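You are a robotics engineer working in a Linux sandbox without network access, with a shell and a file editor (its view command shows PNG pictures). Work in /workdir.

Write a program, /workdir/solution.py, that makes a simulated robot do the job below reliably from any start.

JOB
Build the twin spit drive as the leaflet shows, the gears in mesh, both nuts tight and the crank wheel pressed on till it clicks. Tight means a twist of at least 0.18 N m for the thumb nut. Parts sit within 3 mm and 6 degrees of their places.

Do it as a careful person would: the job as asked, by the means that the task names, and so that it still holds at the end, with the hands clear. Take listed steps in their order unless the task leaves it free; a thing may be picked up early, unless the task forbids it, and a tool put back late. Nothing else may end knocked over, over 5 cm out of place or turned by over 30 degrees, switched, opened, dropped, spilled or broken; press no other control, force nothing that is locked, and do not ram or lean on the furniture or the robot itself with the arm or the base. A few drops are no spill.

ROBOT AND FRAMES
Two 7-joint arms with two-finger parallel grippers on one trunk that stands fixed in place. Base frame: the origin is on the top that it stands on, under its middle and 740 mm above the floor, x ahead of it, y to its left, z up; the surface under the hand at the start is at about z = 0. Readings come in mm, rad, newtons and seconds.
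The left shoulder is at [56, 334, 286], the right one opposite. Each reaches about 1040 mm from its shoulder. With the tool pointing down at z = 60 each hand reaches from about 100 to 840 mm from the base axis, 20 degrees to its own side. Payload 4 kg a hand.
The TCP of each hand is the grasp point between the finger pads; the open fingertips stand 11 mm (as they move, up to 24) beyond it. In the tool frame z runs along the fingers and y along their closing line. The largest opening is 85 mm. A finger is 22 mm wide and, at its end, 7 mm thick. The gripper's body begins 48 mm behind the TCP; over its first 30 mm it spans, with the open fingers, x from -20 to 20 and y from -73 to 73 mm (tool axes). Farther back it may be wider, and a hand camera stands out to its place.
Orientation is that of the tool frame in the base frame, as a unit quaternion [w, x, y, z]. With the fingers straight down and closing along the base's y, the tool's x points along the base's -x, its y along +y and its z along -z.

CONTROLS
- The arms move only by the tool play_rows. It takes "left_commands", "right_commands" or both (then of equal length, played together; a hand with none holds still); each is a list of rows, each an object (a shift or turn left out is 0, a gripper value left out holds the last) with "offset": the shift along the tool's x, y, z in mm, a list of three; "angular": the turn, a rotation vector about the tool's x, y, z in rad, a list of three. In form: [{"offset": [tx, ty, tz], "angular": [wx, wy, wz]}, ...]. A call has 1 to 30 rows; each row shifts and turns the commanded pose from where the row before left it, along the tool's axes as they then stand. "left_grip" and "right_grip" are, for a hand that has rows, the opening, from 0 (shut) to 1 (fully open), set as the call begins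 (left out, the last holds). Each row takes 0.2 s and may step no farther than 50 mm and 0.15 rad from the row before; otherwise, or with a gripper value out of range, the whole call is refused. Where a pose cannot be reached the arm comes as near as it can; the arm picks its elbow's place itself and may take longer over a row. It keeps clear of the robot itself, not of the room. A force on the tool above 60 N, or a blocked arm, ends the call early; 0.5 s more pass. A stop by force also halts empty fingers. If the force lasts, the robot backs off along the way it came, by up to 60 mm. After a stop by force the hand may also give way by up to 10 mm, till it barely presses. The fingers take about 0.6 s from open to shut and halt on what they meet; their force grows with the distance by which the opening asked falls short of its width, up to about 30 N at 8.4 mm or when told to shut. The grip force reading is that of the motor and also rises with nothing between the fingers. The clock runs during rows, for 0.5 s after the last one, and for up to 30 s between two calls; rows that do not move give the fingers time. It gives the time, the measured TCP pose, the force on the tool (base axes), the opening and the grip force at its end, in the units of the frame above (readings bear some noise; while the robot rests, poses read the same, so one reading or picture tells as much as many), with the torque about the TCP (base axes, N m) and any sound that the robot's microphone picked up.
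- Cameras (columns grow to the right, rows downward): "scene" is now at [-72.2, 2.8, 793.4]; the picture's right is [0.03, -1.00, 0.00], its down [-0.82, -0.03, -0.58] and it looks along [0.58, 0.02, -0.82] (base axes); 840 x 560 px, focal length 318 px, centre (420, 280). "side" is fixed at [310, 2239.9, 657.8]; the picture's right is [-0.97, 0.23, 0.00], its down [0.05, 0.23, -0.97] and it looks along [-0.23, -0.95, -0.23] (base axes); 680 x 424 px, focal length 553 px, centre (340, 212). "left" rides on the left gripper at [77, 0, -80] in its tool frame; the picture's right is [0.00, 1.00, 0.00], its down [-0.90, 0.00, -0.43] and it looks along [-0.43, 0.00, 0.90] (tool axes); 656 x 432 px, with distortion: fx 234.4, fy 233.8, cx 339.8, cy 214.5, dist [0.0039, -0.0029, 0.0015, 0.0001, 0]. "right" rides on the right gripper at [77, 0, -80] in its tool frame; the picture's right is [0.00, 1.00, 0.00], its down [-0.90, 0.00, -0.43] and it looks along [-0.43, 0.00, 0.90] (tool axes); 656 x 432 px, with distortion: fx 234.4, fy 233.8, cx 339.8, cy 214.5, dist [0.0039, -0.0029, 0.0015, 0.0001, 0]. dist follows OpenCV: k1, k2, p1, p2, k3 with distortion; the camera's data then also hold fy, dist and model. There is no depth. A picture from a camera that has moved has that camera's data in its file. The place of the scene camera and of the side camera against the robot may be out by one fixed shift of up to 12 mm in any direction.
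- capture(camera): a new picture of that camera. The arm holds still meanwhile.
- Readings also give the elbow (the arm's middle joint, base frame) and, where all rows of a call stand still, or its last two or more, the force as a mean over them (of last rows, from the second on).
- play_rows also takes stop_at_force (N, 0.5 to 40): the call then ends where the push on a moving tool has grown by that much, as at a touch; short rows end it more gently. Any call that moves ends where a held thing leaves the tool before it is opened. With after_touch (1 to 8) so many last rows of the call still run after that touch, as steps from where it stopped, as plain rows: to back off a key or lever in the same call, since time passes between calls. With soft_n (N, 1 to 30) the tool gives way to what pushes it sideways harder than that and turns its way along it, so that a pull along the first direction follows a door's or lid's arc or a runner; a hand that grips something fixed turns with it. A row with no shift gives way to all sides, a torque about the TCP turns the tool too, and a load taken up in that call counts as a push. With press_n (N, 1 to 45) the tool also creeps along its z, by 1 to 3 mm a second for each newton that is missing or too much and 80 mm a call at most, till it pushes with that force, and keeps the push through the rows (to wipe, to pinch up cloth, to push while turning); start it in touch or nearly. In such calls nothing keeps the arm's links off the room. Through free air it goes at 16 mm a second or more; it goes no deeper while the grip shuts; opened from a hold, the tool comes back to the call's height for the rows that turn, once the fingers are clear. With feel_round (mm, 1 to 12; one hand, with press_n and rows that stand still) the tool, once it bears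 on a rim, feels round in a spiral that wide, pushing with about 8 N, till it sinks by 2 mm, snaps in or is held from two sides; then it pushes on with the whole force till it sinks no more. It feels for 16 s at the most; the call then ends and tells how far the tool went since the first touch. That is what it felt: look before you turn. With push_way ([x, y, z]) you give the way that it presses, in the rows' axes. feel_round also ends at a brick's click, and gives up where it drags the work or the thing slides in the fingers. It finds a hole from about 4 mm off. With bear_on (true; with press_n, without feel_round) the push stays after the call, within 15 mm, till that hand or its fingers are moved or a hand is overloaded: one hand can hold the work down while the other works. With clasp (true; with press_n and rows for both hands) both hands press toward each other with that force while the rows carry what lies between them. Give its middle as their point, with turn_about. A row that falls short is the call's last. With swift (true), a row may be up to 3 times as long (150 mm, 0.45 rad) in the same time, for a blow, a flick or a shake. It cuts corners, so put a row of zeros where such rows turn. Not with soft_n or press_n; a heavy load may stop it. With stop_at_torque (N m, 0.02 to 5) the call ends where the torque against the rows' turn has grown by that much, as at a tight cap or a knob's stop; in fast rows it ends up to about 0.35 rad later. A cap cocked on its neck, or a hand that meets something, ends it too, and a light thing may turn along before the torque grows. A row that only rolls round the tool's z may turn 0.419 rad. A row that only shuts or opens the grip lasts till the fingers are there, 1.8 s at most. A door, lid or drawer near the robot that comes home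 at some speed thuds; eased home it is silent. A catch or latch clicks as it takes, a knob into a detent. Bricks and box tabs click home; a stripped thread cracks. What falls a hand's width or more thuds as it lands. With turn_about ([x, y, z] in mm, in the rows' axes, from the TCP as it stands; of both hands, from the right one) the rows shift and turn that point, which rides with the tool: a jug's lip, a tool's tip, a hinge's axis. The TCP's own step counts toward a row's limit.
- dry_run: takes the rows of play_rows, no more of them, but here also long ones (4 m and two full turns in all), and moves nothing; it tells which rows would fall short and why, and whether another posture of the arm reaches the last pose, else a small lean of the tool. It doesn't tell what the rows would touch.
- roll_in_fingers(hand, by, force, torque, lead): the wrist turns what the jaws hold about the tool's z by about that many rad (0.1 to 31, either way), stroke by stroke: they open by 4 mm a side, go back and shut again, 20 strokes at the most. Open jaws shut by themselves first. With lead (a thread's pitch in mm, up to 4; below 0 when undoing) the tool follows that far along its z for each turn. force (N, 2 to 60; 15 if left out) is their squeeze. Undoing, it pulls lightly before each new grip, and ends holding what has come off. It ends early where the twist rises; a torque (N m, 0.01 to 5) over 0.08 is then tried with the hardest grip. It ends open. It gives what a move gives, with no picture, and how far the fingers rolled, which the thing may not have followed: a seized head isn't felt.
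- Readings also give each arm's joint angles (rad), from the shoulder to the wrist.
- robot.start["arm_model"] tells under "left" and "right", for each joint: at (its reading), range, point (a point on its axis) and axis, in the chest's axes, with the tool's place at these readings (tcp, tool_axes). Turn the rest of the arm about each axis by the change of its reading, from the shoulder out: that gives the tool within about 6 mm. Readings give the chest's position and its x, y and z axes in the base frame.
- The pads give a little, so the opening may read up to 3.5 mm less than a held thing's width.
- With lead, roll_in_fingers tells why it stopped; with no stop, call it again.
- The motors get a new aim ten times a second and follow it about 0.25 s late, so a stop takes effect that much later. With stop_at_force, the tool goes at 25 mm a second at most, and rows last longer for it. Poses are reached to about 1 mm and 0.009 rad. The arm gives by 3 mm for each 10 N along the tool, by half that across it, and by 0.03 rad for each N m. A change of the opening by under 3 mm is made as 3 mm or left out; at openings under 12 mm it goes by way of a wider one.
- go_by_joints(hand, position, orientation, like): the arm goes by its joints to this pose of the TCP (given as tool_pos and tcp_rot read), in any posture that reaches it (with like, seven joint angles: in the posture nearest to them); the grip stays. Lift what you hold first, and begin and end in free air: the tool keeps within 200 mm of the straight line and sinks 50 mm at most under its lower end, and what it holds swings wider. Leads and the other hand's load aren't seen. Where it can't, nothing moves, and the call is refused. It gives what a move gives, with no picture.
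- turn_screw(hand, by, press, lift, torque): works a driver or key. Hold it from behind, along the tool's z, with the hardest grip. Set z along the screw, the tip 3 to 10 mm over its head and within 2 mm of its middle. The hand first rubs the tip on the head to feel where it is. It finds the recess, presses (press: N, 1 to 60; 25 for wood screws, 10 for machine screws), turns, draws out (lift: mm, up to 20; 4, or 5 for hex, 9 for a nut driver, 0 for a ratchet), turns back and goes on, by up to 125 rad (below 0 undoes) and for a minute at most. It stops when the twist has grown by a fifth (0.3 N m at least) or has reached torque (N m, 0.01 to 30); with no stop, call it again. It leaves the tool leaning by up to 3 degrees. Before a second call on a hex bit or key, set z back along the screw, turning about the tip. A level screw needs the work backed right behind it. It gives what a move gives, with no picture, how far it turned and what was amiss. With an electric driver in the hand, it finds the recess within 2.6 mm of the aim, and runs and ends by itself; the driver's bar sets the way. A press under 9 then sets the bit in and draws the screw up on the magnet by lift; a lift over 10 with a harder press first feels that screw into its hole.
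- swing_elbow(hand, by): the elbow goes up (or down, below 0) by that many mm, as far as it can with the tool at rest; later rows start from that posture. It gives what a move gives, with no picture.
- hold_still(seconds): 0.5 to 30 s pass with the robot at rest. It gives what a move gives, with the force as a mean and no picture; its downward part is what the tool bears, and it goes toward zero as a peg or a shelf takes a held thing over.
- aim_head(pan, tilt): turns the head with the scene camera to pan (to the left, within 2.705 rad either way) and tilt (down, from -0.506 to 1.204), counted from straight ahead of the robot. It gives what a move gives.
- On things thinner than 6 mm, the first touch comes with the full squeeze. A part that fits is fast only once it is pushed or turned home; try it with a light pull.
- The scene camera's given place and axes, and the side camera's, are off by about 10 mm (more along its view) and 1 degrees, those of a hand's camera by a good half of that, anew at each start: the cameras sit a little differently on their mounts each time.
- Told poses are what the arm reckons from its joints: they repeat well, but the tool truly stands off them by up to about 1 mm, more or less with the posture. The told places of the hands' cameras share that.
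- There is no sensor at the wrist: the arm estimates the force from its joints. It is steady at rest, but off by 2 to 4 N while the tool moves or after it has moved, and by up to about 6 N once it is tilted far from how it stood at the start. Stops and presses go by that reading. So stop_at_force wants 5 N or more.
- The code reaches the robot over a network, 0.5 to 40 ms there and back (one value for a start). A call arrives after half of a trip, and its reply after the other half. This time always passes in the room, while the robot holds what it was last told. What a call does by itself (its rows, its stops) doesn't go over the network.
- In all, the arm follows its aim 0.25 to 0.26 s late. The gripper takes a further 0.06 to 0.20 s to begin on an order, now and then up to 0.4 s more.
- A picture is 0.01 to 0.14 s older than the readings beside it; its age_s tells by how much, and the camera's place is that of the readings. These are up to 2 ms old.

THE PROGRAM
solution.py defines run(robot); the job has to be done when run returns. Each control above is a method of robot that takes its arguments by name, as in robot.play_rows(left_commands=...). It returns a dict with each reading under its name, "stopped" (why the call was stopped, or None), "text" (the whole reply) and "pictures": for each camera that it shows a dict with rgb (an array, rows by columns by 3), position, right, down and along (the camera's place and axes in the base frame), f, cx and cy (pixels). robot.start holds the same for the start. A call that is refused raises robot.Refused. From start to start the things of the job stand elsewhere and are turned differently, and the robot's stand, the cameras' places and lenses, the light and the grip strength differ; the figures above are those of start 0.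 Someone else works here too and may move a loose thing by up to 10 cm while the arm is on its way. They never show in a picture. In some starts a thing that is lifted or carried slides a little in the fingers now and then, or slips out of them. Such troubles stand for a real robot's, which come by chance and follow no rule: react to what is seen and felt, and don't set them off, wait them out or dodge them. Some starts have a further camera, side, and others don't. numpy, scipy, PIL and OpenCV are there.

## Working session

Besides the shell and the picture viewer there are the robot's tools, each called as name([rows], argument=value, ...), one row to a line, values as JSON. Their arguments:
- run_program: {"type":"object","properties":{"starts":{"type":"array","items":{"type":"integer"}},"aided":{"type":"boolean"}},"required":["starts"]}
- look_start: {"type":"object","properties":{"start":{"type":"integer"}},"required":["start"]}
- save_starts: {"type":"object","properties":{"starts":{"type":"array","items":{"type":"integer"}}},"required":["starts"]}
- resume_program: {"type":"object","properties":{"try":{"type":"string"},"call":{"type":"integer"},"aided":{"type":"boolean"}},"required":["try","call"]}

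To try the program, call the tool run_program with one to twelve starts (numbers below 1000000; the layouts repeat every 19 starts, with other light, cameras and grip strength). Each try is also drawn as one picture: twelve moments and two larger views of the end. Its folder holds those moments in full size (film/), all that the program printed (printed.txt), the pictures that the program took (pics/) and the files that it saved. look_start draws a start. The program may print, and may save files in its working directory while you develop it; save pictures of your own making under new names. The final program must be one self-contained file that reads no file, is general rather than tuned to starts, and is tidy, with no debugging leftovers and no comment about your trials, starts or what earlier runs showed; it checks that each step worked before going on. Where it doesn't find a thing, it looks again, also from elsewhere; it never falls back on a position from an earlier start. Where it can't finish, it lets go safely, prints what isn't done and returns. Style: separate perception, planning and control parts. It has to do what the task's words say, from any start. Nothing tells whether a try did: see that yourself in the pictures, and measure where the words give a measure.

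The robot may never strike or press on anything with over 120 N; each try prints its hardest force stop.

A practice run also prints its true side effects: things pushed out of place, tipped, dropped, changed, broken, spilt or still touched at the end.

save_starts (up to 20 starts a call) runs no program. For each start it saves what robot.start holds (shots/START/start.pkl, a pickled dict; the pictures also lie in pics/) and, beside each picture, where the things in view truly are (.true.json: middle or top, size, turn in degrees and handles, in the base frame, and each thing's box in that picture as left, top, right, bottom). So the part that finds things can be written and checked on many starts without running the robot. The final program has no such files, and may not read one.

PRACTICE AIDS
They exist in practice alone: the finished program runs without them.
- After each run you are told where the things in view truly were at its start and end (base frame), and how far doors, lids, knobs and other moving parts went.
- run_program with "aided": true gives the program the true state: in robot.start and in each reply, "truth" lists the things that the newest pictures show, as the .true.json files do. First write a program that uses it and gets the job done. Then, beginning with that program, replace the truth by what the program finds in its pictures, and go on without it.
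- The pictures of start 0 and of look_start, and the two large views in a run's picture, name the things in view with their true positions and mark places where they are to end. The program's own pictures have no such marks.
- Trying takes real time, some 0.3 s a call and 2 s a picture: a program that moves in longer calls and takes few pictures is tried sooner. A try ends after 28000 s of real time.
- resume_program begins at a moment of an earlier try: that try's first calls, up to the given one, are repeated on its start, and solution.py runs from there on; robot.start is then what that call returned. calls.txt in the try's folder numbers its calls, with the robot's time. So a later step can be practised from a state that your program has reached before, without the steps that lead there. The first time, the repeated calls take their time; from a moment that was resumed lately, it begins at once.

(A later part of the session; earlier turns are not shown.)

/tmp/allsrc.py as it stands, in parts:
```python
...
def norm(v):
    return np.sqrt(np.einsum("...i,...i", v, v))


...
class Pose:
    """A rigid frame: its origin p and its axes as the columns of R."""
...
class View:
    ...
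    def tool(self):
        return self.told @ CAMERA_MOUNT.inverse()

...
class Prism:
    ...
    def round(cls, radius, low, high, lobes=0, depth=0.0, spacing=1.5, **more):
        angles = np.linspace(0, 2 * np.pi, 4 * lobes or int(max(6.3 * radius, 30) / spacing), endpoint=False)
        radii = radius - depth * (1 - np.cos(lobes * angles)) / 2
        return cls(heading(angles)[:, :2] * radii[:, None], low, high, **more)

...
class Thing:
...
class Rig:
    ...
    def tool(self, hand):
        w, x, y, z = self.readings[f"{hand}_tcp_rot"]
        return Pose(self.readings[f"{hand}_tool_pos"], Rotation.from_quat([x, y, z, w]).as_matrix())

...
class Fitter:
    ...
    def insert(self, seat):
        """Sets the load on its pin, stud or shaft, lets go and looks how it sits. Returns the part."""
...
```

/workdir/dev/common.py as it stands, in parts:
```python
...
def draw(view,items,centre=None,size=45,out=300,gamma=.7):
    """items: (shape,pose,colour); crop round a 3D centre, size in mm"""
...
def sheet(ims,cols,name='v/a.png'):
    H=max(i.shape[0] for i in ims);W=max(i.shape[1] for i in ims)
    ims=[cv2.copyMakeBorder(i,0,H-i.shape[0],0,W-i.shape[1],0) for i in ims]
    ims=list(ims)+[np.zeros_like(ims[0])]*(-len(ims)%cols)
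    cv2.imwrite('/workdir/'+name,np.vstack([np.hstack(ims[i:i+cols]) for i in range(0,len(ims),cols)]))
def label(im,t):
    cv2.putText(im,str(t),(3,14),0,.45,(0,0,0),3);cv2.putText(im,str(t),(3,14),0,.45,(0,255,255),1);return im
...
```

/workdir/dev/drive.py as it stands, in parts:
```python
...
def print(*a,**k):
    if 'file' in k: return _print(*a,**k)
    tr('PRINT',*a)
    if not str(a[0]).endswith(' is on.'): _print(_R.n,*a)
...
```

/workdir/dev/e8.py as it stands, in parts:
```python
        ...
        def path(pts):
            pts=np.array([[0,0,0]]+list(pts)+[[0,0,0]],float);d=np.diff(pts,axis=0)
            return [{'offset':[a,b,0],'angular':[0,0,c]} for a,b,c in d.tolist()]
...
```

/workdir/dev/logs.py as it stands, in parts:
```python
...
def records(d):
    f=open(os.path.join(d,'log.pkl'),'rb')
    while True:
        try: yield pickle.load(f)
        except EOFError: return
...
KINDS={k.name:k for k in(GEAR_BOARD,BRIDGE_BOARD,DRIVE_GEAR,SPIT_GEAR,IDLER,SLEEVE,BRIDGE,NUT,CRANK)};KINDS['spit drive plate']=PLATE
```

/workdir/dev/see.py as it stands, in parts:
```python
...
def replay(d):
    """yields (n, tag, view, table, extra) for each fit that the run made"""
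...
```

run_program(starts=[50,55,39,43], aided=true)

```text
start 50: the program ran to its end; ended at 1024 s after 317 calls; force stops 0; side effects: none; picture: runs/016_start50/film.png
truly, at the start (base frame, mm): spit drive plate middle [399.0, 196.0, 30.0], turned -122.0 degrees; spit gear middle [815.0, 252.0, 31.0], turned 75.0 degrees; idler gear middle [745.0, 101.0, 19.0], turned 17.0 degrees; drive gear middle [688.0, 249.0, 35.0], turned -171.0 degrees; idler gear middle [641.0, 163.0, 22.0], turned -114.0 degrees; spit gear middle [596.0, 234.0, 31.0], turned -171.0 degrees; spacer sleeve middle [129.0, 229.0, 23.0], turned -97.0 degrees; spacer sleeve middle [224.0, 231.0, 9.0], turned -89.0 degrees; bearing bridge middle [78.0, 101.0, 24.0], turned -178.0 degrees; thumb nut middle [14.0, 259.0, 12.0], turned 23.0 degrees; thumb nut middle [66.0, 187.0, 17.0], turned -95.0 degrees; crank wheel middle [-23.0, 185.0, 27.0], turned 12.0 degrees; spit drive leaflet middle [437.0, -99.0, 133.0], turned 172.0 degrees
truly, at the end (base frame, mm): spit drive plate middle [399.0, 196.0, 30.0], turned -122.0 degrees; spit gear middle [437.0, 264.0, 36.0], turned -13.0 degrees; idler gear middle [436.0, 218.0, 27.0], turned -18.0 degrees; drive gear middle [395.0, 198.0, 40.0], turned -137.0 degrees; idler gear middle [394.0, 152.0, 27.0], turned -106.0 degrees; spit gear middle [354.0, 131.0, 36.0], turned 144.0 degrees; spacer sleeve middle [462.0, 303.0, 28.0], turned -171.0 degrees; bearing bridge middle [395.0, 197.0, 44.0], turned -122.0 degrees; thumb nut middle [461.0, 303.0, 55.0], turned -27.0 degrees; thumb nut middle [329.0, 93.0, 55.0], turned 180.0 degrees; crank wheel middle [395.0, 198.0, 70.0], turned -75.0 degrees
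317 The spit drive is built.
317 real 1196 cpu 135 sim 1023.8

start 55: the program ran to its end; ended at 824 s after 256 calls; force stops 0; side effects: none; picture: runs/016_start55/film.png
truly, at the start (base frame, mm): spit drive plate middle [509.0, 201.0, 30.0], turned 31.0 degrees; spit gear middle [231.0, -152.0, 31.0], turned 34.0 degrees; idler gear middle [168.0, -63.0, 22.0], turned -154.0 degrees; drive gear middle [309.0, -100.0, 35.0], turned 34.0 degrees; idler gear middle [256.0, 17.0, 22.0], turned 180.0 degrees; spit gear middle [386.0, -48.0, 31.0], turned 34.0 degrees; spacer sleeve middle [699.0, 309.0, 23.0], turned 162.0 degrees; spacer sleeve middle [750.0, 402.0, 23.0], turned -46.0 degrees; bearing bridge middle [719.0, 433.0, 24.0], turned 45.0 degrees; thumb nut middle [754.0, 258.0, 17.0], turned -32.0 degrees; thumb nut middle [896.0, 459.0, 12.0], turned 155.0 degrees; crank wheel middle [868.0, 352.0, 25.0], turned -97.0 degrees; spit drive leaflet middle [377.0, 449.0, 133.0], turned 46.0 degrees; bridge board middle [760.0, 392.0, 10.0], turned 45.0 degrees; gear board middle [281.0, -59.0, 9.0], turned 34.0 degrees
truly, at the end (base frame, mm): spit drive plate middle [509.0, 201.0, 30.0], turned 31.0 degrees; spit gear middle [444.0, 157.0, 36.0], turned 103.0 degrees; idler gear middle [465.0, 198.0, 27.0], turned -54.0 degrees; drive gear middle [510.0, 198.0, 40.0], turned 114.0 degrees; idler gear middle [532.0, 239.0, 27.0], turned -111.0 degrees; spit gear middle [578.0, 239.0, 36.0], turned 58.0 degrees; spacer sleeve middle [616.0, 262.0, 28.0], turned 152.0 degrees; spacer sleeve middle [404.0, 133.0, 28.0], turned 48.0 degrees; bearing bridge middle [511.0, 198.0, 44.0], turned 31.0 degrees; thumb nut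 middle [617.0, 262.0, 55.0], turned -42.0 degrees; thumb nut middle [405.0, 133.0, 55.0], turned 175.0 degrees; crank wheel middle [510.0, 198.0, 70.0], turned -167.0 degrees; spit drive leaflet middle [377.0, 449.0, 133.0], turned 46.0 degrees
256 The spit drive is built.
256 real 1014 cpu 106 sim 823.8

start 39: the program ran to its end; ended at 1211 s after 313 calls; force stops 0; side effects: none; picture: runs/016_start39/film.png
truly, at the start (base frame, mm): spit drive plate middle [497.0, 196.0, 30.0], turned -162.0 degrees; spit gear middle [306.0, -207.0, 31.0], turned -14.0 degrees; idler gear middle [245.0, -24.0, 22.0], turned 167.0 degrees; drive gear middle [369.0, -102.0, 35.0], turned 44.0 degrees; idler gear middle [312.0, 25.0, 22.0], turned 79.0 degrees; spit gear middle [435.0, -37.0, 31.0], turned 44.0 degrees; spacer sleeve middle [749.0, 396.0, 23.0], turned 148.0 degrees; spacer sleeve middle [782.0, 273.0, 9.0], turned 135.0 degrees; bearing bridge middle [716.0, 446.0, 24.0], turned 44.0 degrees; thumb nut middle [772.0, 339.0, 17.0], turned 44.0 degrees; thumb nut middle [815.0, 362.0, 17.0], turned -100.0 degrees; crank wheel middle [866.0, 445.0, 27.0], turned -13.0 degrees; spit drive leaflet middle [364.0, 427.0, 133.0], turned 39.0 degrees; gear board middle [334.0, -66.0, 9.0], turned 44.0 degrees; bridge board middle [757.0, 405.0, 10.0], turned 44.0 degrees
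truly, at the end (base frame, mm): spit drive plate middle [497.0, 196.0, 30.0], turned -162.0 degrees; spit gear middle [571.0, 225.0, 36.0], turned 29.0 degrees; idler gear middle [541.0, 189.0, 27.0], turned 173.0 degrees; drive gear middle [496.0, 200.0, 40.0], turned 63.0 degrees; idler gear middle [467.0, 165.0, 27.0], turned 85.0 degrees; spit gear middle [422.0, 175.0, 36.0], turned 95.0 degrees; spacer sleeve middle [378.0, 161.0, 28.0], turned 43.0 degrees; spacer sleeve middle [614.0, 239.0, 28.0], turned 86.0 degrees; bearing bridge middle [497.0, 199.0, 44.0], turned 18.0 degrees; thumb nut middle [379.0, 161.0, 55.0], turned 66.0 degrees; thumb nut middle [614.0, 239.0, 55.0], turned -130.0 degrees; crank wheel middle [644.0, 257.0, 13.0], turned -38.0 degrees; spit drive leaflet middle [364.0, 427.0, 133.0], turned 39.0 degrees
68 Trying again: the spit gear has slipped out of the fingers.
275 Trying again: the crank wheel has slipped out of the fingers.
280 Trying again: no grip was found that brings the crank wheel to its place.
284 Trying again: no grip was found that brings the crank wheel to its place.
292 Trying again: no grip was found that brings the crank wheel to its place.
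297 Trying again: no grip was found that brings the crank wheel to its place.
301 Trying again: no grip was found that brings the crank wheel to its place.
306 Trying again: no grip was found that brings the crank wheel to its place.
311 Trying again: no grip was found that brings the crank wheel to its place.
311 Giving up: the crank wheel could not be fitted.
313 Not done: crank wheel.
313 real 1595 cpu 414 sim 1211.0

start 43: the program ran to its end; ended at 1325 s after 411 calls; force stops 0; side effects: none; picture: runs/016_start43/film.png
truly, at the start (base frame, mm): spit drive plate middle [407.0, 157.0, 30.0], turned 175.0 degrees; spit gear middle [859.0, 234.0, 27.0], turned 86.0 degrees; idler gear middle [835.0, 91.0, 22.0], turned -76.0 degrees; drive gear middle [764.0, 237.0, 35.0], turned -72.0 degrees; idler gear middle [626.0, 72.0, 22.0], turned 28.0 degrees; spit gear middle [647.0, 248.0, 31.0], turned 109.0 degrees; spacer sleeve middle [245.0, 166.0, 9.0], turned 91.0 degrees; spacer sleeve middle [42.0, 245.0, 23.0], turned -37.0 degrees; bearing bridge middle [85.0, 102.0, 24.0], turned 180.0 degrees; thumb nut middle [186.0, 239.0, 17.0], turned 67.0 degrees; thumb nut middle [22.0, 177.0, 17.0], turned 90.0 degrees; crank wheel middle [-39.0, 180.0, 27.0], turned -152.0 degrees; spit drive leaflet middle [391.0, -172.0, 133.0], turned -173.0 degrees; bridge board middle [85.0, 160.0, 10.0], turned 180.0 degrees; gear board middle [712.0, 160.0, 9.0], turned 180.0 degrees
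truly, at the end (base frame, mm): spit drive plate middle [407.0, 156.0, 30.0], turned 175.0 degrees; spit gear middle [486.0, 154.0, 36.0], turned -7.0 degrees; idler gear middle [445.0, 133.0, 27.0], turned 135.0 degrees; drive gear middle [408.0, 161.0, 40.0], turned -155.0 degrees; idler gear middle [367.0, 139.0, 27.0], turned 46.0 degrees; spit gear middle [330.0, 167.0, 36.0], turned 14.0 degrees; spacer sleeve middle [531.0, 150.0, 28.0], turned 73.0 degrees; spacer sleeve middle [284.0, 171.0, 28.0], turned -102.0 degrees; bearing bridge middle [408.0, 160.0, 44.0], turned 175.0 degrees; thumb nut middle [531.0, 150.0, 55.0], turned 1.0 degrees; thumb nut middle [284.0, 171.0, 55.0], turned 59.0 degrees; crank wheel middle [408.0, 161.0, 70.0], turned 114.0 degrees
146 REFUSED 146 go_by_joints it found no way there; nothing moved
146 REFUSED 146 go_by_joints it found no way there; nothing moved
146 REFUSED 146 go_by_joints it found no way there; nothing moved
146 REFUSED 146 go_by_joints it found no way there; nothing moved
146 REFUSED 146 go_by_joints it found no way there; nothing moved
146 Trying again: the right arm finds no way.
166 Trying again: the spacer sleeve has slipped out of the fingers.
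234 Trying again: the spacer sleeve is not on its place.
240 Trying again: no grip was found that brings the spacer sleeve to its place.
250 Trying again: the spacer sleeve is no longer where it was.
258 Trying again: no grip was found that brings the spacer sleeve to its place.
406 The spit drive is built.
406 real 1601 cpu 237 sim 1324.9
```

```bash
cd /workdir; dev/brief.sh runs/016_start{50,55,39,43}
```

```text
runs/016_start50
 cal 0.68 cal 0.74
28 drive t79: L0.43 L0.43 h.44 h.45 h.44 P0.6/.41
47 spit t125: pick24 L0.40 L0.36 h.52(+0.2,-1.3,-0) h.51 h.54 P0.2/.42
64 spit t158: pick12 L0.42 L0.41 h.54 place12 h.53 h.53 P0.8/.45
81 idler t196: pick10 L0.46 L0.53 h.52 place1 h.51(-0.3,+1.1,-1) h.50 P-0.8/.47
97 idler t225: pick10 L0.54 L0.51 h.71 place25 h.53 h.59 P-0.3/.52
114 space t258: pick36 L0.55 L0.53 h.71(-0.6,+13.2,-16) place38 h.86 h.81 g40.7 W6 W6 W6 P-0.2/.31
138 space t321: find- find- find- find- find pick24 L0.44 L0.62 h.94 place24 h.65 h.62 g44.3 W6 P0.1/.48
184 beari t435: pick1 L0.46 L0.38 h.79(-1.6,+2.4,+1) h.74 h.72 P-0.6/.61
202 thumb t464: pickNone L0.74 L0.72 h.88 h.74 h.69 P7.1/.54 R16.7 R15.7 R5.6!
240 thumb t688: pickNone pickNone pickNone pick27 L0.52 L0.52 h.74(-0.6,+1.2,-0) place32 h.75 L0.78 L0.68 L0.59 h.66 h.79 h.77 P6.2/.50 R15.7 R15.7 R6.5!
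293 crank t975: L0.56 L0.53 h.60 place1 h.53 h.56 W19 <snap> P-0.1/.39 [317 The spit drive is built.] [317 real 1196 cpu 135 sim 1023.8]
runs/016_start55
 cal 0.64 cal 0.76
26 drive t61: L0.46 L0.48 h.44 h.48 h.48 g1.5 P0.8/.32
43 spit t101: pick12 L0.45 L0.49 h.55(+1.1,-1.0,+0) h.54 h.56 P0.8/.43
60 spit t136: pick12 L0.42 L0.43 h.54(+1.2,-0.3,+0) place12 h.60(+0.7,-1.2,+0) h.56 g1.4 P0.9/.54
77 idler t169: L0.43 L0.45 h.57(-0.2,+1.4,-1) place1 h.54 h.56 P-0.4/.52
93 idler t198: L0.47 L0.44 h.55 h.55 h.56 P-0.3/.45
111 space t229: pick12 pick12 L0.52 L0.59 h.61(-2.0,+1.8,-0) place12 h.58 h.58 P0.1/.42
128 space t261: pick12 L0.47 L0.39 h.54(-1.6,+1.1,+0) place11 h.86 h.79 P-0.3/.39
145 beari t299: pick12 L0.69 L0.61 h.78 place12 h.72 h.70 P0.4/.61
162 thumb t324: pick24 pick30 L0.42 L0.72 h.95 place23 h.79 h.77 P7.2/.63 R14.6 R15.7 R7.4!
196 thumb t551: pick30 L0.56 L0.61 h.68 place64 h.85 h.84 P9.4/.37 R17.9 R13.6 R6.5!
234 crank t777: pick28 L0.53 L0.57 h.64(-0.1,-1.3,+1) place46 h.65 h.62 g1.5 W19 <snap> P-0.4/.37 [256 The spit drive is built.] [256 real 1014 cpu 106 sim 823.8]
runs/016_start39
 cal 0.71 cal 0.8
26 drive t72: L0.51 L0.50 h.54 place1 h.49 h.44 P-0.4/.31
43 spit t110: L0.45 L0.50 h.54 place1 h.45 h.52 P-0.5/.42
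60 spit t145: pick12 L0.32 L0.41 [68 Trying again: the spit gear has slipped out of the fingers.] find L0.27 L0.35 h.54(+0.2,-1.4,+0) h.50 h.54 P0.0/.40
95 idler t228: L0.40 L0.41 h.54(-1.6,+0.6,-1) place1 h.53 h.57 P-0.3/.51
111 idler t255: L0.37 L0.40 h.55(-1.6,+0.1,-0) h.58 h.57 P-0.5/.48
128 space t281: pick12 pick25 L0.53 L0.48 h.75 place13 h.76 h.74 P0.4/.36
145 space t317: pick35 L0.31 L0.20 h.71 place55 h.90 h.91 g43.0 W6 W6 W6 W6 P-0.3/.33
168 beari t384: pick12 L0.41 L0.25 h.49(-1.0,+0.8,+2) place10 h.63(-1.2,+4.7,-2) h.75 g4.4 W6 P0.4/.50
187 thumb t415: pick24 pick24 L0.55 L0.65 h.81 place25 h.83 h.77 P6.9/.54 R16.2 R15.7 R5.6!
221 thumb t640: pick24 L0.50 L0.68 h.77(-1.5,+0.6,-1) place25 h.81 h.80 P7.0/.62 R14.4 R15.7 R7.4!
264 crank t875: pick24 L0.51 L0.49 h.57 place24 <thud> [275 Trying again: the crank wheel has slipped out of the fingers.] find pickNone pickNone pickNone pickNone pickNone pickNone pickNone pickNone pickNone pickNone pickNone pickNone pickNone pickNone pickNone pickNone [280 Trying again: no grip was found that brings the crank wheel to i] find pickNone pickNone pickNone pickNone pickNone pickNone pickNone pickNone pickNone pickNone pickNone pickNone pickNone pickNone pickNone pickNone [284 Trying again: no grip was found that brings the crank wheel to i] find- find pickNone pickNone pickNone pickNone pickNone pickNone pickNone pickNone pickNone pickNone pickNone pickNone pickNone pickNone pickNone pickNone [292 Trying again: no grip was found that brings the crank wheel to i] find pickNone pickNone pickNone pickNone pickNone pickNone pickNone pickNone pickNone pickNone pickNone pickNone pickNone pickNone pickNone pickNone [297 Trying again: no grip was found that brings the crank wheel to i] find pickNone pickNone pickNone pickNone pickNone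 pickNone pickNone pickNone pickNone pickNone pickNone pickNone pickNone pickNone pickNone pickNone [301 Trying again: no grip was found that brings the crank wheel to i] find pickNone pickNone pickNone pickNone pickNone pickNone pickNone pickNone pickNone pickNone pickNone pickNone pickNone pickNone pickNone pickNone [306 Trying again: no grip was found that brings the crank wheel to i] find pickNone pickNone pickNone pickNone pickNone pickNone pickNone pickNone pickNone pickNone pickNone pickNone pickNone pickNone pickNone pickNone [311 Trying again: no grip was found that brings the crank wheel to i] [311 Giving up: the crank wheel could not be fitted.] [313 Not done: crank wheel.] [313 real 1595 cpu 414 sim 1211.0]
runs/016_start43
 cal 0.75 cal 0.8
27 drive t82: pick12 L0.47 L0.45 h.49 place12 h.57 h.57 P-0.0/.40
46 spit t129: pick12 pick22 L0.48 L0.43 h.59(+1.0,-1.0,-0) place12 h.54 h.56 P0.4/.49
63 spit t170: pick22 L0.49 L0.58 h.59 place37 h.71(+1.0,-0.8,-1) h.70 P1.2/.61
81 idler t213: pick24 L0.46 L0.49 h.54(-1.0,+0.6,-0) h.50 h.52 P-1.8/.49
97 idler t243: pick24 L0.45 L0.46 h.55 place24 h.58 h.56 g2.0 W6 P0.9/.49
116 space t284: pick24 pick26 L0.60 L0.59 h.67 place24 h.91 h.84 P-0.7/.42
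135 space t331: pick45 L0.51 L0.41 h.84(+1.2,-1.0,-2) place48 [146 REFUSED 146 go_by_joints it found no way there; nothing moved] [146 REFUSED 146 go_by_joints it found no way there; nothing moved] [146 REFUSED 146 go_by_joints it found no way there; nothing moved] [146 REFUSED 146 go_by_joints it found no way there; nothing moved] [146 REFUSED 146 go_by_joints it found no way there; nothing moved] [146 Trying again: the right arm finds no way.] placeNone place42 h.86 g1.5 L0.58 pick36 L0.49 L0.42 h.66(-1.9,+2.4,+0) place55 <thud> [166 Trying again: the spacer sleeve has slipped out of the fingers.] find pick35 L0.41 L0.40 h.58(-2.3,+2.7,-1) place55 h.76 h.76(+1.9,+8.7,-16) g42.4 W6 W6 W6 W6 place39 h.67(-0.8,+1.3,-0) h.70 g39.3 W6 W6 W6 W6 place39 h.69 h.69(-0.8,+1.5,+0) g35.7 W6 W6 W6 W6 place37 h.54(+4.7,-2.7,-5) h.47(-2.1,+2.3,+6) g14.9 W6 W6 W6 W6 P-0.7/.02 P0.3/.01 P16.7/.03 [234 Trying again: the spacer sleeve is not on its place.] find pickNone pickNone pickNone pickNone pickNone pickNone pickNone pickNone pickNone pickNone pickNone pickNone pickNone pickNone pickNone pickNone pickNone pickNone pickNone pickNone pickNone pickNone pickNone pickNone pickNone pickNone [240 Trying again: no grip was found that brings the spacer sleeve to] find pick24 L0.17 g1.3 L0.09 [250 Trying again: the spacer sleeve is no longer where it was.] find pickNone pickNone pickNone pickNone pickNone pickNone pickNone pickNone pickNone pickNone pickNone pickNone pickNone pickNone pickNone pickNone pickNone pickNone pickNone pickNone pickNone pickNone pickNone pickNone pickNone pickNone [258 Trying again: no grip was found that brings the spacer sleeve to] find pick12 L0.40 L0.43 h.56(-1.5,+0.4,-0) place12 h.60 h.62 P-1.3/.42
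285 beari t778: L0.50 L0.34 h.78(-2.3,+1.7,+1) place1 h.77 h.79 P-0.1/.59
304 thumb t816: L0.62 L0.72 h.83 h.85 h.83 P7.7/.36 R15.0 R15.7 R6.9!
341 thumb t1045: pick12 L0.66 L0.64 h.69 place13 h.68 h.72 P7.2/.48 R15.7 R15.7 R6.5!
382 crank t1280: L0.45 L0.46 h.55 place1 h.53 h.49 W19 W24 <snap> P-0.1/.28 [406 The spit drive is built.] [406 real 1601 cpu 237 sim 1324.9]
```

View /workdir/runs/016_start39/film.png

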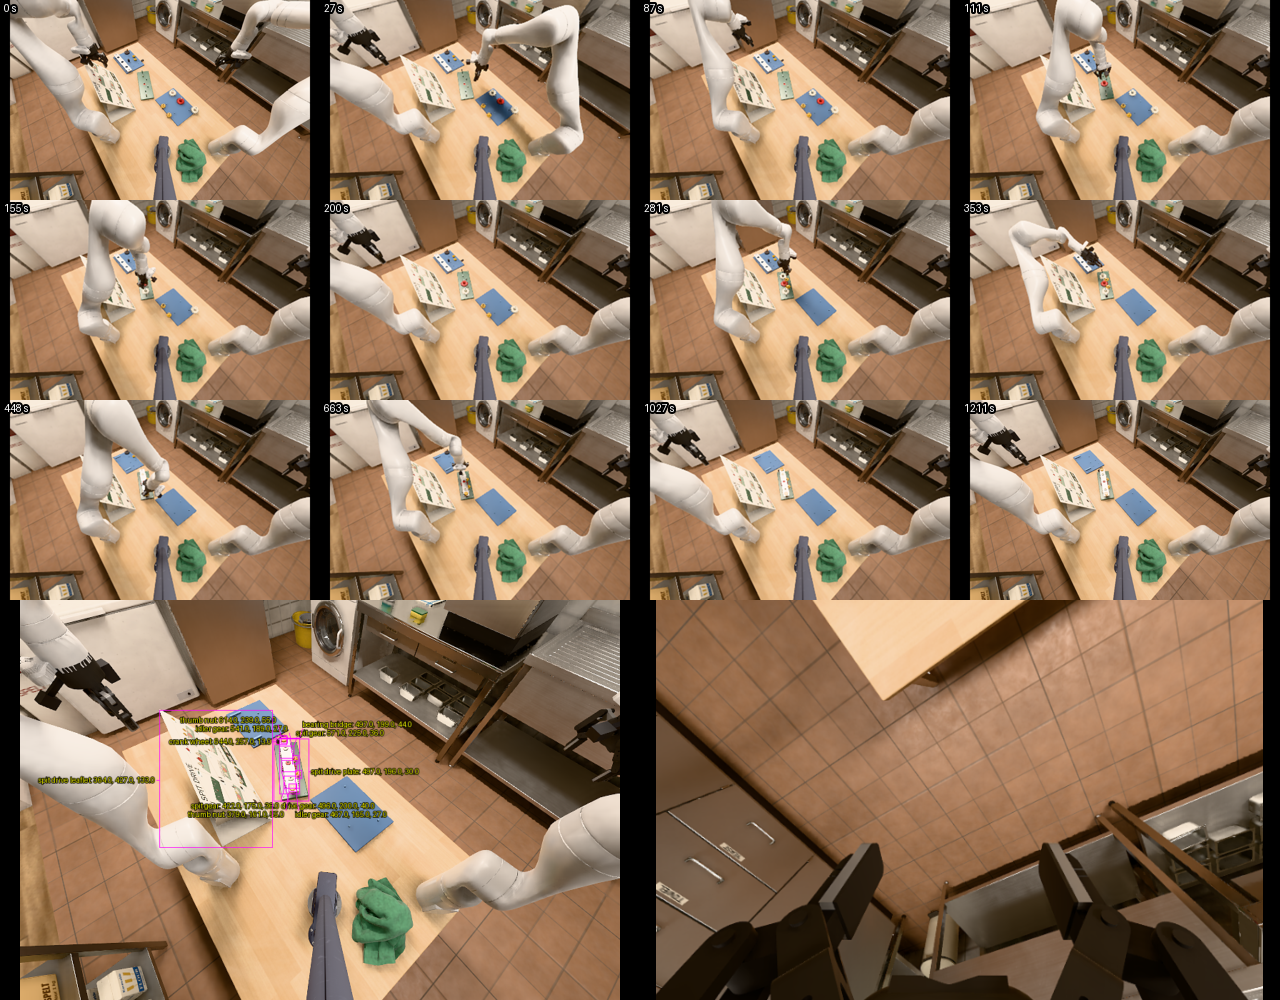

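```bash
cd /workdir && grep -E "^(6[3-9]|7[0-3]) " runs/016_start39/trace.txt | cut -c1-260; echo; grep -E "^(27[0-9]|280) " runs/016_start39/trace.txt | grep -v "plan pick.*None" | cut -c1-330; echo; grep -E "^(16[0-9]|17[0-2]) " runs/016_start43/trace.txt | cut -c1-260; cd dev; cat > tr.py <<'E'
from logs import *
d,name,a,b=sys.argv[1],sys.argv[2],int(sys.argv[3]),int(sys.argv[4]);last=None
for r in records(d):
    if r[0]=='call' and a<=r[1]<=b:
        o=[(t['centre'],t.get('tilt'),t.get('yaw')) for t in r[4].get('truth',[]) if t['name'].startswith(name)]
        if o and o!=last: print(r[1],o);last=o
E
python tr.py ../runs/016_start39 crank 270 311; python tr.py ../runs/016_start39 "spit g" 60 75;  python tr.py ../runs/016_start43 "spacer" 160 260
```

```text
63 follow spit gear [ 306.55 -208.59    9.5 ] t0.0 y8.5 L0.32
64   . play l {n: 4, stop_at_force: 8} [308.7, -203.3, 82.5] F [-0.6, -0.4, 1.0] w 40.5 t 160.7  
64 gap 0.0
65 follow spit gear [ 306.33 -208.45    9.5 ] t0.0 y8.2 L0.41
66   . play l {n: 10, stop_at_force: 8} [307.8, -204.8, 48.7] F [0.8, 0.9, 1.2] w 40.5 t 163.4  
66 gap 0.4
67   . play l {n: 1, grip: 0.0} [307.7, -204.8, 48.7] F [0.4, 0.7, 1.4] w 21.7 t 164.3  
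68   . play l {n: 7} [308.0, -204.6, 128.2] F [-0.8, 0.1, -0.2] w 0.0 t 166.1 stopped in row 7 (left hand): the held thing left the tool; the commanded pose is now the  
68 PRINT Trying again: the spit gear has slipped out of the fingers.
69   . go_b l  [671.2, -133.7, 319.4] F [0.6, 1.6, 1.9] w 0.0 t 169.8  
70   . go_b l  [808.6, 330.2, 444.3] F [0.2, 0.2, 0.4] w 0.0 t 172.3  
71   . go_b l  [560.9, 638.6, 396.0] F [-0.2, -0.2, -0.4] w 0.0 t 174.9  
72   . go_b l  [329.2, 560.0, 369.6] F [0.1, 0.7, 0.3] w 0.0 t 177.4  
73   . go_b r  [306.8, -329.6, 268.9] F [1.2, -1.8, 1.3] w 85.1 t 179.9  

270   . play l {n: 10, stop_at_force: 8} [864.1, 443.8, 36.0] F [0.3, 1.8, 0.5] w 69.9 t 887.3  
270 gap 0.1
271   . play l {n: 1, grip: 0.0} [864.2, 443.3, 36.5] F [0.6, 1.6, 0.2] w 49.6 t 889.4  
272   . play l {n: 7} [864.8, 443.5, 113.7] F [0.5, 1.2, -1.5] w 49.6 t 891.3  
273 inhand crank wheel [-8.13  0.   25.4 ] -> [-8.19  0.17 24.43] pitch 24.1->23.9 roll 0.1 a0.57
273 plan place left [496.23 202.22  79.95] tilt24 open64 c1.2
274   . go_b l  [718.2, 326.1, 145.4] F [0.0, 0.2, 0.0] w 49.6 t 894.6  
275   . go_b l  [671.2, 289.8, 134.9] F [-0.2, 0.5, -1.0] w 0.0 t 896.1 stopped (left hand): the held thing left the tool; the commanded pose is now the measured  ['heard: thud']
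275 PRINT Trying again: the crank wheel has slipped out of the fingers.
276   . play l {n: 1, grip: 1.0} [672.2, 291.4, 135.5] F [-0.9, 1.6, -0.9] w 85.1 t 897.9  
277   . go_b l  [549.2, 287.4, 268.2] F [0.5, 0.6, 0.6] w 85.1 t 902.0  
279   . go_b l  [554.5, 420.6, 243.1] F [0.2, 0.3, -0.3] w 85.1 t 904.7  
280 find crank wheel 2 ['[649.96 265.24  24.63] t139.1 y89.9'] 2s
280 PRINT Trying again: no grip was found that brings the crank wheel to its place.

160 follow spacer sleeve [474.69 254.34   9.01] t90.0 y-89.9 L0.42
161   . play l {n: 7, stop_at_force: 8} [480.0, 256.4, 31.2] F [-0.9, -0.7, 2.2] w 36.4 t 397.5  
161 gap 0.2
162   . play l {n: 1, grip: 0.0} [480.1, 256.7, 31.3] F [-1.0, -0.4, 1.4] w 17.2 t 398.7  
163   . play l {n: 8} [479.7, 267.3, 119.7] F [-0.3, 0.1, -0.3] w 17.2 t 400.8  
164 inhand spacer sleeve [-12.12  -0.    35.88] -> [-14.04   0.24  38.24] pitch 54.9->55.2 roll 0.1 a0.66
164 plan place left [545.19 169.66  48.24] tilt55 open30 c3.0
165   . go_b l  [506.5, 210.6, 144.4] F [-0.7, -0.5, 0.2] w 17.2 t 405.2  
166   . go_b l  [506.3, 209.7, 142.3] F [-0.2, 0.4, 1.0] w 0.0 t 406.3 stopped (left hand): the held thing left the tool; the commanded pose is now the measured  ['heard: thud']
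166 PRINT Trying again: the spacer sleeve has slipped out of the fingers.
167   . play l {n: 1, grip: 1.0} [506.1, 209.6, 142.8] F [0.2, 0.4, 0.3] w 85.3 t 408.3  
168   . go_b l  [487.9, 322.6, 269.1] F [-1.1, -1.2, 0.0] w 85.3 t 411.5  
170   . go_b l  [329.8, 560.2, 370.7] F [-0.7, -0.8, -0.5] w 85.3 t 419.5  
171   . play r {n: 1, grip: 1.0} [329.9, -560.1, 369.9] F [1.8, 1.4, 0.1] w 85.3 t 420.6  
172   . go_b r  [536.1, -119.7, 317.2] F [-2.2, 1.2, 0.2] w 85.3 t 423.7  
270 [([866.0, 444.0, 27.0], 0, -13.0)]
271 [([866.0, 443.0, 27.0], 0, -13.0)]
272 [([867.0, 444.0, 104.0], 0, -13.0)]
273 [([867.0, 444.0, 105.0], 0, -13.0)]
274 [([719.0, 325.0, 136.0], 5, -54.0)]
275 [([644.0, 257.0, 13.0], 139, -38.0)]
60 [([306.0, -207.0, 31.0], 0, -14.0), ([422.0, 175.0, 36.0], 0, 95.0)]
67 [([307.0, -207.0, 31.0], 0, -14.0), ([422.0, 175.0, 36.0], 0, 95.0)]
68 [([312.0, -204.0, 31.0], 0, -18.0), ([422.0, 175.0, 36.0], 0, 95.0)]
160 [([460.0, 254.0, 9.0], 90, 90.0), ([284.0, 171.0, 28.0], 0, -102.0)]
163 [([460.0, 265.0, 97.0], 90, 90.0), ([284.0, 171.0, 28.0], 0, -102.0)]
165 [([488.0, 202.0, 122.0], 59, -51.0), ([284.0, 171.0, 28.0], 0, -102.0)]
166 [([502.0, 231.0, 12.0], 95, -123.0), ([284.0, 171.0, 28.0], 0, -102.0)]
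167 [([506.0, 248.0, 9.0], 90, 64.0), ([284.0, 171.0, 28.0], 0, -102.0)]
183 [([505.0, 248.0, 9.0], 89, 64.0), ([284.0, 171.0, 28.0], 0, -102.0)]
184 [([509.0, 255.0, 97.0], 89, 64.0), ([284.0, 171.0, 28.0], 0, -102.0)]
185 [([509.0, 254.0, 97.0], 89, 64.0), ([284.0, 171.0, 28.0], 0, -102.0)]
186 [([507.0, 202.0, 147.0], 57, 45.0), ([284.0, 171.0, 28.0], 0, -102.0)]
187 [([532.0, 151.0, 105.0], 1, 23.0), ([284.0, 171.0, 28.0], 0, -102.0)]
189 [([532.0, 151.0, 79.0], 2, 23.0), ([284.0, 171.0, 28.0], 0, -102.0)]
191 [([535.0, 153.0, 75.0], 16, 22.0), ([284.0, 171.0, 28.0], 0, -102.0)]
194 [([535.0, 152.0, 75.0], 15, 22.0), ([284.0, 171.0, 28.0], 0, -102.0)]
195 [([535.0, 153.0, 75.0], 16, 22.0), ([284.0, 171.0, 28.0], 0, -102.0)]
196 [([534.0, 153.0, 105.0], 16, 22.0), ([284.0, 171.0, 28.0], 0, -102.0)]
197 [([532.0, 155.0, 110.0], 16, 52.0), ([284.0, 171.0, 28.0], 0, -102.0)]
199 [([532.0, 153.0, 87.0], 16, 52.0), ([284.0, 171.0, 28.0], 0, -102.0)]
201 [([532.0, 155.0, 75.0], 15, 52.0), ([284.0, 171.0, 28.0], 0, -102.0)]
203 [([532.0, 154.0, 75.0], 15, 52.0), ([284.0, 171.0, 28.0], 0, -102.0)]
206 [([531.0, 154.0, 107.0], 15, 52.0), ([284.0, 171.0, 28.0], 0, -102.0)]
207 [([530.0, 154.0, 113.0], 16, 82.0), ([284.0, 171.0, 28.0], 0, -102.0)]
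209 [([530.0, 155.0, 88.0], 15, 82.0), ([284.0, 171.0, 28.0], 0, -102.0)]
211 [([530.0, 156.0, 75.0], 16, 81.0), ([284.0, 171.0, 28.0], 0, -102.0)]
213 [([530.0, 155.0, 75.0], 16, 81.0), ([284.0, 171.0, 28.0], 0, -102.0)]
214 [([530.0, 154.0, 75.0], 15, 81.0), ([284.0, 171.0, 28.0], 0, -102.0)]
215 [([530.0, 155.0, 75.0], 16, 81.0), ([284.0, 171.0, 28.0], 0, -102.0)]
216 [([530.0, 155.0, 109.0], 16, 81.0), ([284.0, 171.0, 28.0], 0, -102.0)]
217 [([530.0, 155.0, 116.0], 16, 82.0), ([284.0, 171.0, 28.0], 0, -102.0)]
219 [([530.0, 156.0, 90.0], 23, 78.0), ([284.0, 171.0, 28.0], 0, -102.0)]
221 [([529.0, 160.0, 67.0], 25, 72.0), ([284.0, 171.0, 28.0], 0, -102.0)]
222 [([529.0, 161.0, 64.0], 30, 70.0), ([284.0, 171.0, 28.0], 0, -102.0)]
223 [([529.0, 162.0, 63.0], 32, 70.0), ([284.0, 171.0, 28.0], 0, -102.0)]
224 [([528.0, 162.0, 62.0], 37, 69.0), ([284.0, 171.0, 28.0], 0, -102.0)]
225 [([528.0, 162.0, 62.0], 37, 70.0), ([284.0, 171.0, 28.0], 0, -102.0)]
226 [([525.0, 162.0, 28.0], 0, 75.0), ([284.0, 171.0, 28.0], 0, -102.0)]
```

```bash
cd /workdir/dev && cat > crop.py <<'E'
from see import *
# crop.py RUN name size calls... : crops round the true place of a thing, with the known parts drawn
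d,name,size=sys.argv[1],sys.argv[2],float(sys.argv[3]);want=set(map(int,sys.argv[4:]));ims=[];seen=set()
for n,tag,v,T,x in replay(d):
    for w in T.views:
        if w.n in want and w.n not in seen:
            seen.add(w.n);c=[t['centre'] for t in w.truth if t['name'].startswith(name)]
            mine=[p for p in T.parts if p.kind.name.startswith(name) and not p.fitted]
            if tag=='inhand' : mine=[Thing(KINDS[x[0]],v.tool@Pose(*x[2]))]
            ref=mine[0].centre if mine else w.tool.p
            c=min(c,key=lambda c:norm(ref-c)) if c else ref
            ims.append(label(draw(w,[(p.kind.shape,p.pose,(255,0,255)) for p in mine],c,size,330),w.n))
    if seen==want: break
sheet(ims,min(4,len(ims)))
E
grep -n capture ../runs/016_start39/calls.txt | awk -F: '$1>275 && $1<300' | tr '\n' ' '; python crop.py ../runs/016_start39 crank 60 278 280 282 284
```

```text
278:278 902.0 s capture 280:280 904.7 s capture 282:282 938.1 s capture 284:284 940.6 s capture 286:286 973.4 s capture 290:290 983.7 s capture 292:292 991.4 s capture 295:295 1031.4 s capture 297:297 1036.4 s capture 299:299 1069.5 s capture 
```

View /workdir/v/a.png

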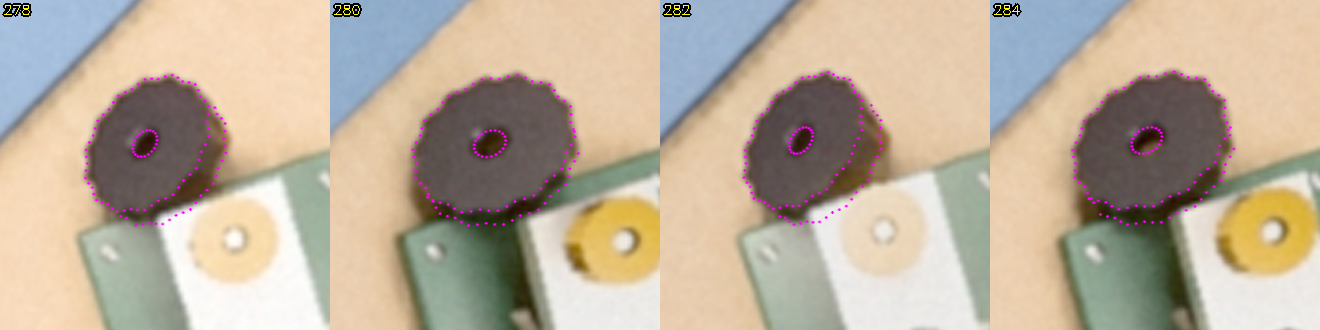

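```bash
cd /workdir/dev && grep -E "^(18[5-9]|19[0-9]) inhand" ../runs/016_start43/trace.txt | cut -c1-200;grep -E "^(12[0-9]) inhand" ../runs/016_start50/trace.txt | cut -c1-200; python tr.py ../runs/016_start50 spacer 118 140; python see.py ../runs/016_start43 185 188 190 198; cp ../v/a.png ../v/b.png; python see.py ../runs/016_start50 $(grep -E "^(12[0-9]) inhand" ../runs/016_start50/trace.txt | cut -d' ' -f1); python -c "
import cv2,numpy as np
a,b=cv2.imread('../v/b.png'),cv2.imread('../v/a.png');b=cv2.copyMakeBorder(b,0,0,0,a.shape[1]-b.shape[1],0);cv2.imwrite('../v/a.png',np.vstack([a,b]))"
```

```text
185 inhand spacer sleeve [-13.03   0.    33.66] -> [-15.32  -0.51  36.33] pitch 55.2->54.6 roll 0.5 a0.58
188 inhand spacer sleeve [-15.32  -0.51  36.33] -> [-14.88  -0.09  35.71] pitch 54.6->54.5 roll 0.2 a0.76
190 inhand spacer sleeve [-14.88  -0.09  35.71] -> [-13.     0.12  44.4 ] pitch 54.5->39.0 roll -0.1 a0.76
198 inhand spacer sleeve [-13.     0.12  44.4 ] -> [-13.83  -0.11  45.71] pitch 39.0->38.9 roll -0.0 a0.67
125 inhand spacer sleeve [-12.01  -0.    35.27] -> [-12.59   0.14  48.43] pitch 54.8->38.4 roll 0.1 a0.71
129 inhand spacer sleeve [-12.59   0.14  48.43] -> [-11.8   -0.01  47.73] pitch 38.4->38.0 roll 0.1 a0.86
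118 [([129.0, 229.0, 23.0], 0, -97.0), ([224.0, 231.0, 9.0], 90, -89.0)]
123 [([129.0, 229.0, 23.0], 0, -97.0), ([223.0, 231.0, 9.0], 90, -89.0)]
124 [([129.0, 229.0, 23.0], 0, -97.0), ([224.0, 244.0, 97.0], 90, -89.0)]
126 [([129.0, 229.0, 23.0], 0, -97.0), ([223.0, 245.0, 106.0], 90, -89.0)]
127 [([129.0, 229.0, 23.0], 0, -97.0), ([269.0, 151.0, 106.0], 49, -72.0)]
128 [([129.0, 229.0, 23.0], 0, -97.0), ([325.0, 94.0, 112.0], 16, -47.0)]
130 [([129.0, 229.0, 23.0], 0, -97.0), ([326.0, 92.0, 86.0], 16, -47.0)]
132 [([129.0, 229.0, 23.0], 0, -97.0), ([326.0, 94.0, 75.0], 16, -47.0)]
133 [([129.0, 229.0, 23.0], 0, -97.0), ([327.0, 95.0, 75.0], 16, -47.0)]
134 [([129.0, 229.0, 23.0], 0, -97.0), ([328.0, 95.0, 74.0], 13, -46.0)]
135 [([129.0, 229.0, 23.0], 0, -97.0), ([329.0, 93.0, 30.0], 2, -45.0)]
136 [([129.0, 229.0, 23.0], 0, -97.0), ([329.0, 93.0, 28.0], 0, -46.0)]
```

View /workdir/v/a.png

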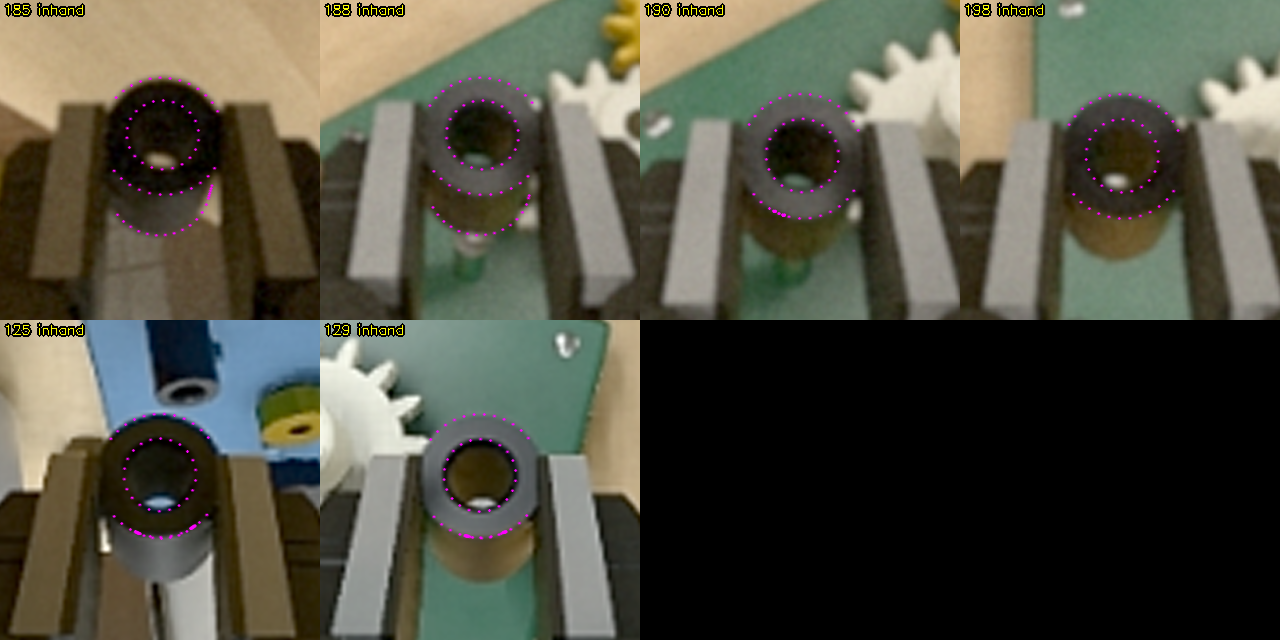

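```bash
cd /workdir/dev && export OMP_NUM_THREADS=1 OPENBLAS_NUM_THREADS=1 && cat > /tmp/c.py <<'E'
import sys;sys.path.insert(0,'/workdir/dev')
from logs import *
R={}
for r in records('/workdir/runs/016_start43'):
    if r[0]=='call':
        R.update(r[4])
        if 145<=r[1]<=149: print(r[1],r[2],R['right_tool_pos'],np.array(R['right_joint angles']))
        if r[1]>149: break
    if r[0]=='refused': print('REF',np.array(r[2]['position']).round(),np.array(r[2]['like']).round(2),r[3])
E
python /tmp/c.py
cat > h0.py <<'E'
from see import *
# collects the in-hand cases of aided runs
for d in sys.argv[1:]:
    f='/tmp/sv/h_'+os.path.basename(d)
    if os.path.exists(f): continue
    out=[]
    for n,tag,v,T,x in replay(d):
        if tag=='inhand':
            t=[t for t in v.truth if t['name']==x[0]]
            if not t: continue
            t=min(t,key=lambda t:norm(v.tool.p-t['centre']))
            w=copy.copy(v);w._cache={};w.lens=copy.deepcopy(v.lens);w.truth=None
            out.append((n,w,x[0],x[1],x[2],t['centre'],t['tilt']))
    pickle.dump(out,open(f,'wb'));print(d,len(out))
E
python h0.py ../runs/01[3-6]_*; df -h /tmp | tail -1; du -sh /workdir/runs
```

```text
145 capture [225.8, 153.5, 116.8] [ 1.349  0.817 -0.515  1.799 -1.827 -1.236  0.473]
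146 go_by_joints [322.6, 326.4, 141.1] [ 1.098  0.82  -0.414  1.566 -1.616 -0.614  0.119]
REF [541. 134. 123.] [ 0.42  1.1   0.01  0.95 -0.86  1.34 -1.13] it found no way there; nothing moved
REF [523. 284. 148.] [ 0.59  1.03 -0.1   1.1  -1.05  0.85 -0.82] it found no way there; nothing moved
REF [523. 284. 148.] [ 0.59  1.03 -0.1   1.1  -1.05  0.85 -0.82] it found no way there; nothing moved
REF [523. 284. 148.] [ 0.59  1.03 -0.1   1.1  -1.05  0.85 -0.82] it found no way there; nothing moved
REF [523. 284. 148.] [ 0.59  1.03 -0.1   1.1  -1.05  0.85 -0.82] it found no way there; nothing moved
147 go_by_joints [442.4, 254.6, 112.1] [ 1.236  0.991 -0.096  1.18  -2.15  -1.004  1.279]
148 capture [442.4, 254.6, 112.1] [ 1.236  0.991 -0.096  1.18  -2.15  -1.004  1.279]
149 play_rows [440.7, 254.6, 40.1] [ 1.248  1.103 -0.073  1.194 -2.087 -0.925  1.157]
../runs/013_start21 27
../runs/013_start25 33
../runs/014_start4 12
../runs/014_start8 12
../runs/015_start16 12
../runs/015_start9 12
../runs/016_start39 31
../runs/016_start43 45
../runs/016_start50 35
../runs/016_start55 33
/dev/vda        252G  3.9G   78G   5% /
1.8G	/workdir/runs
```

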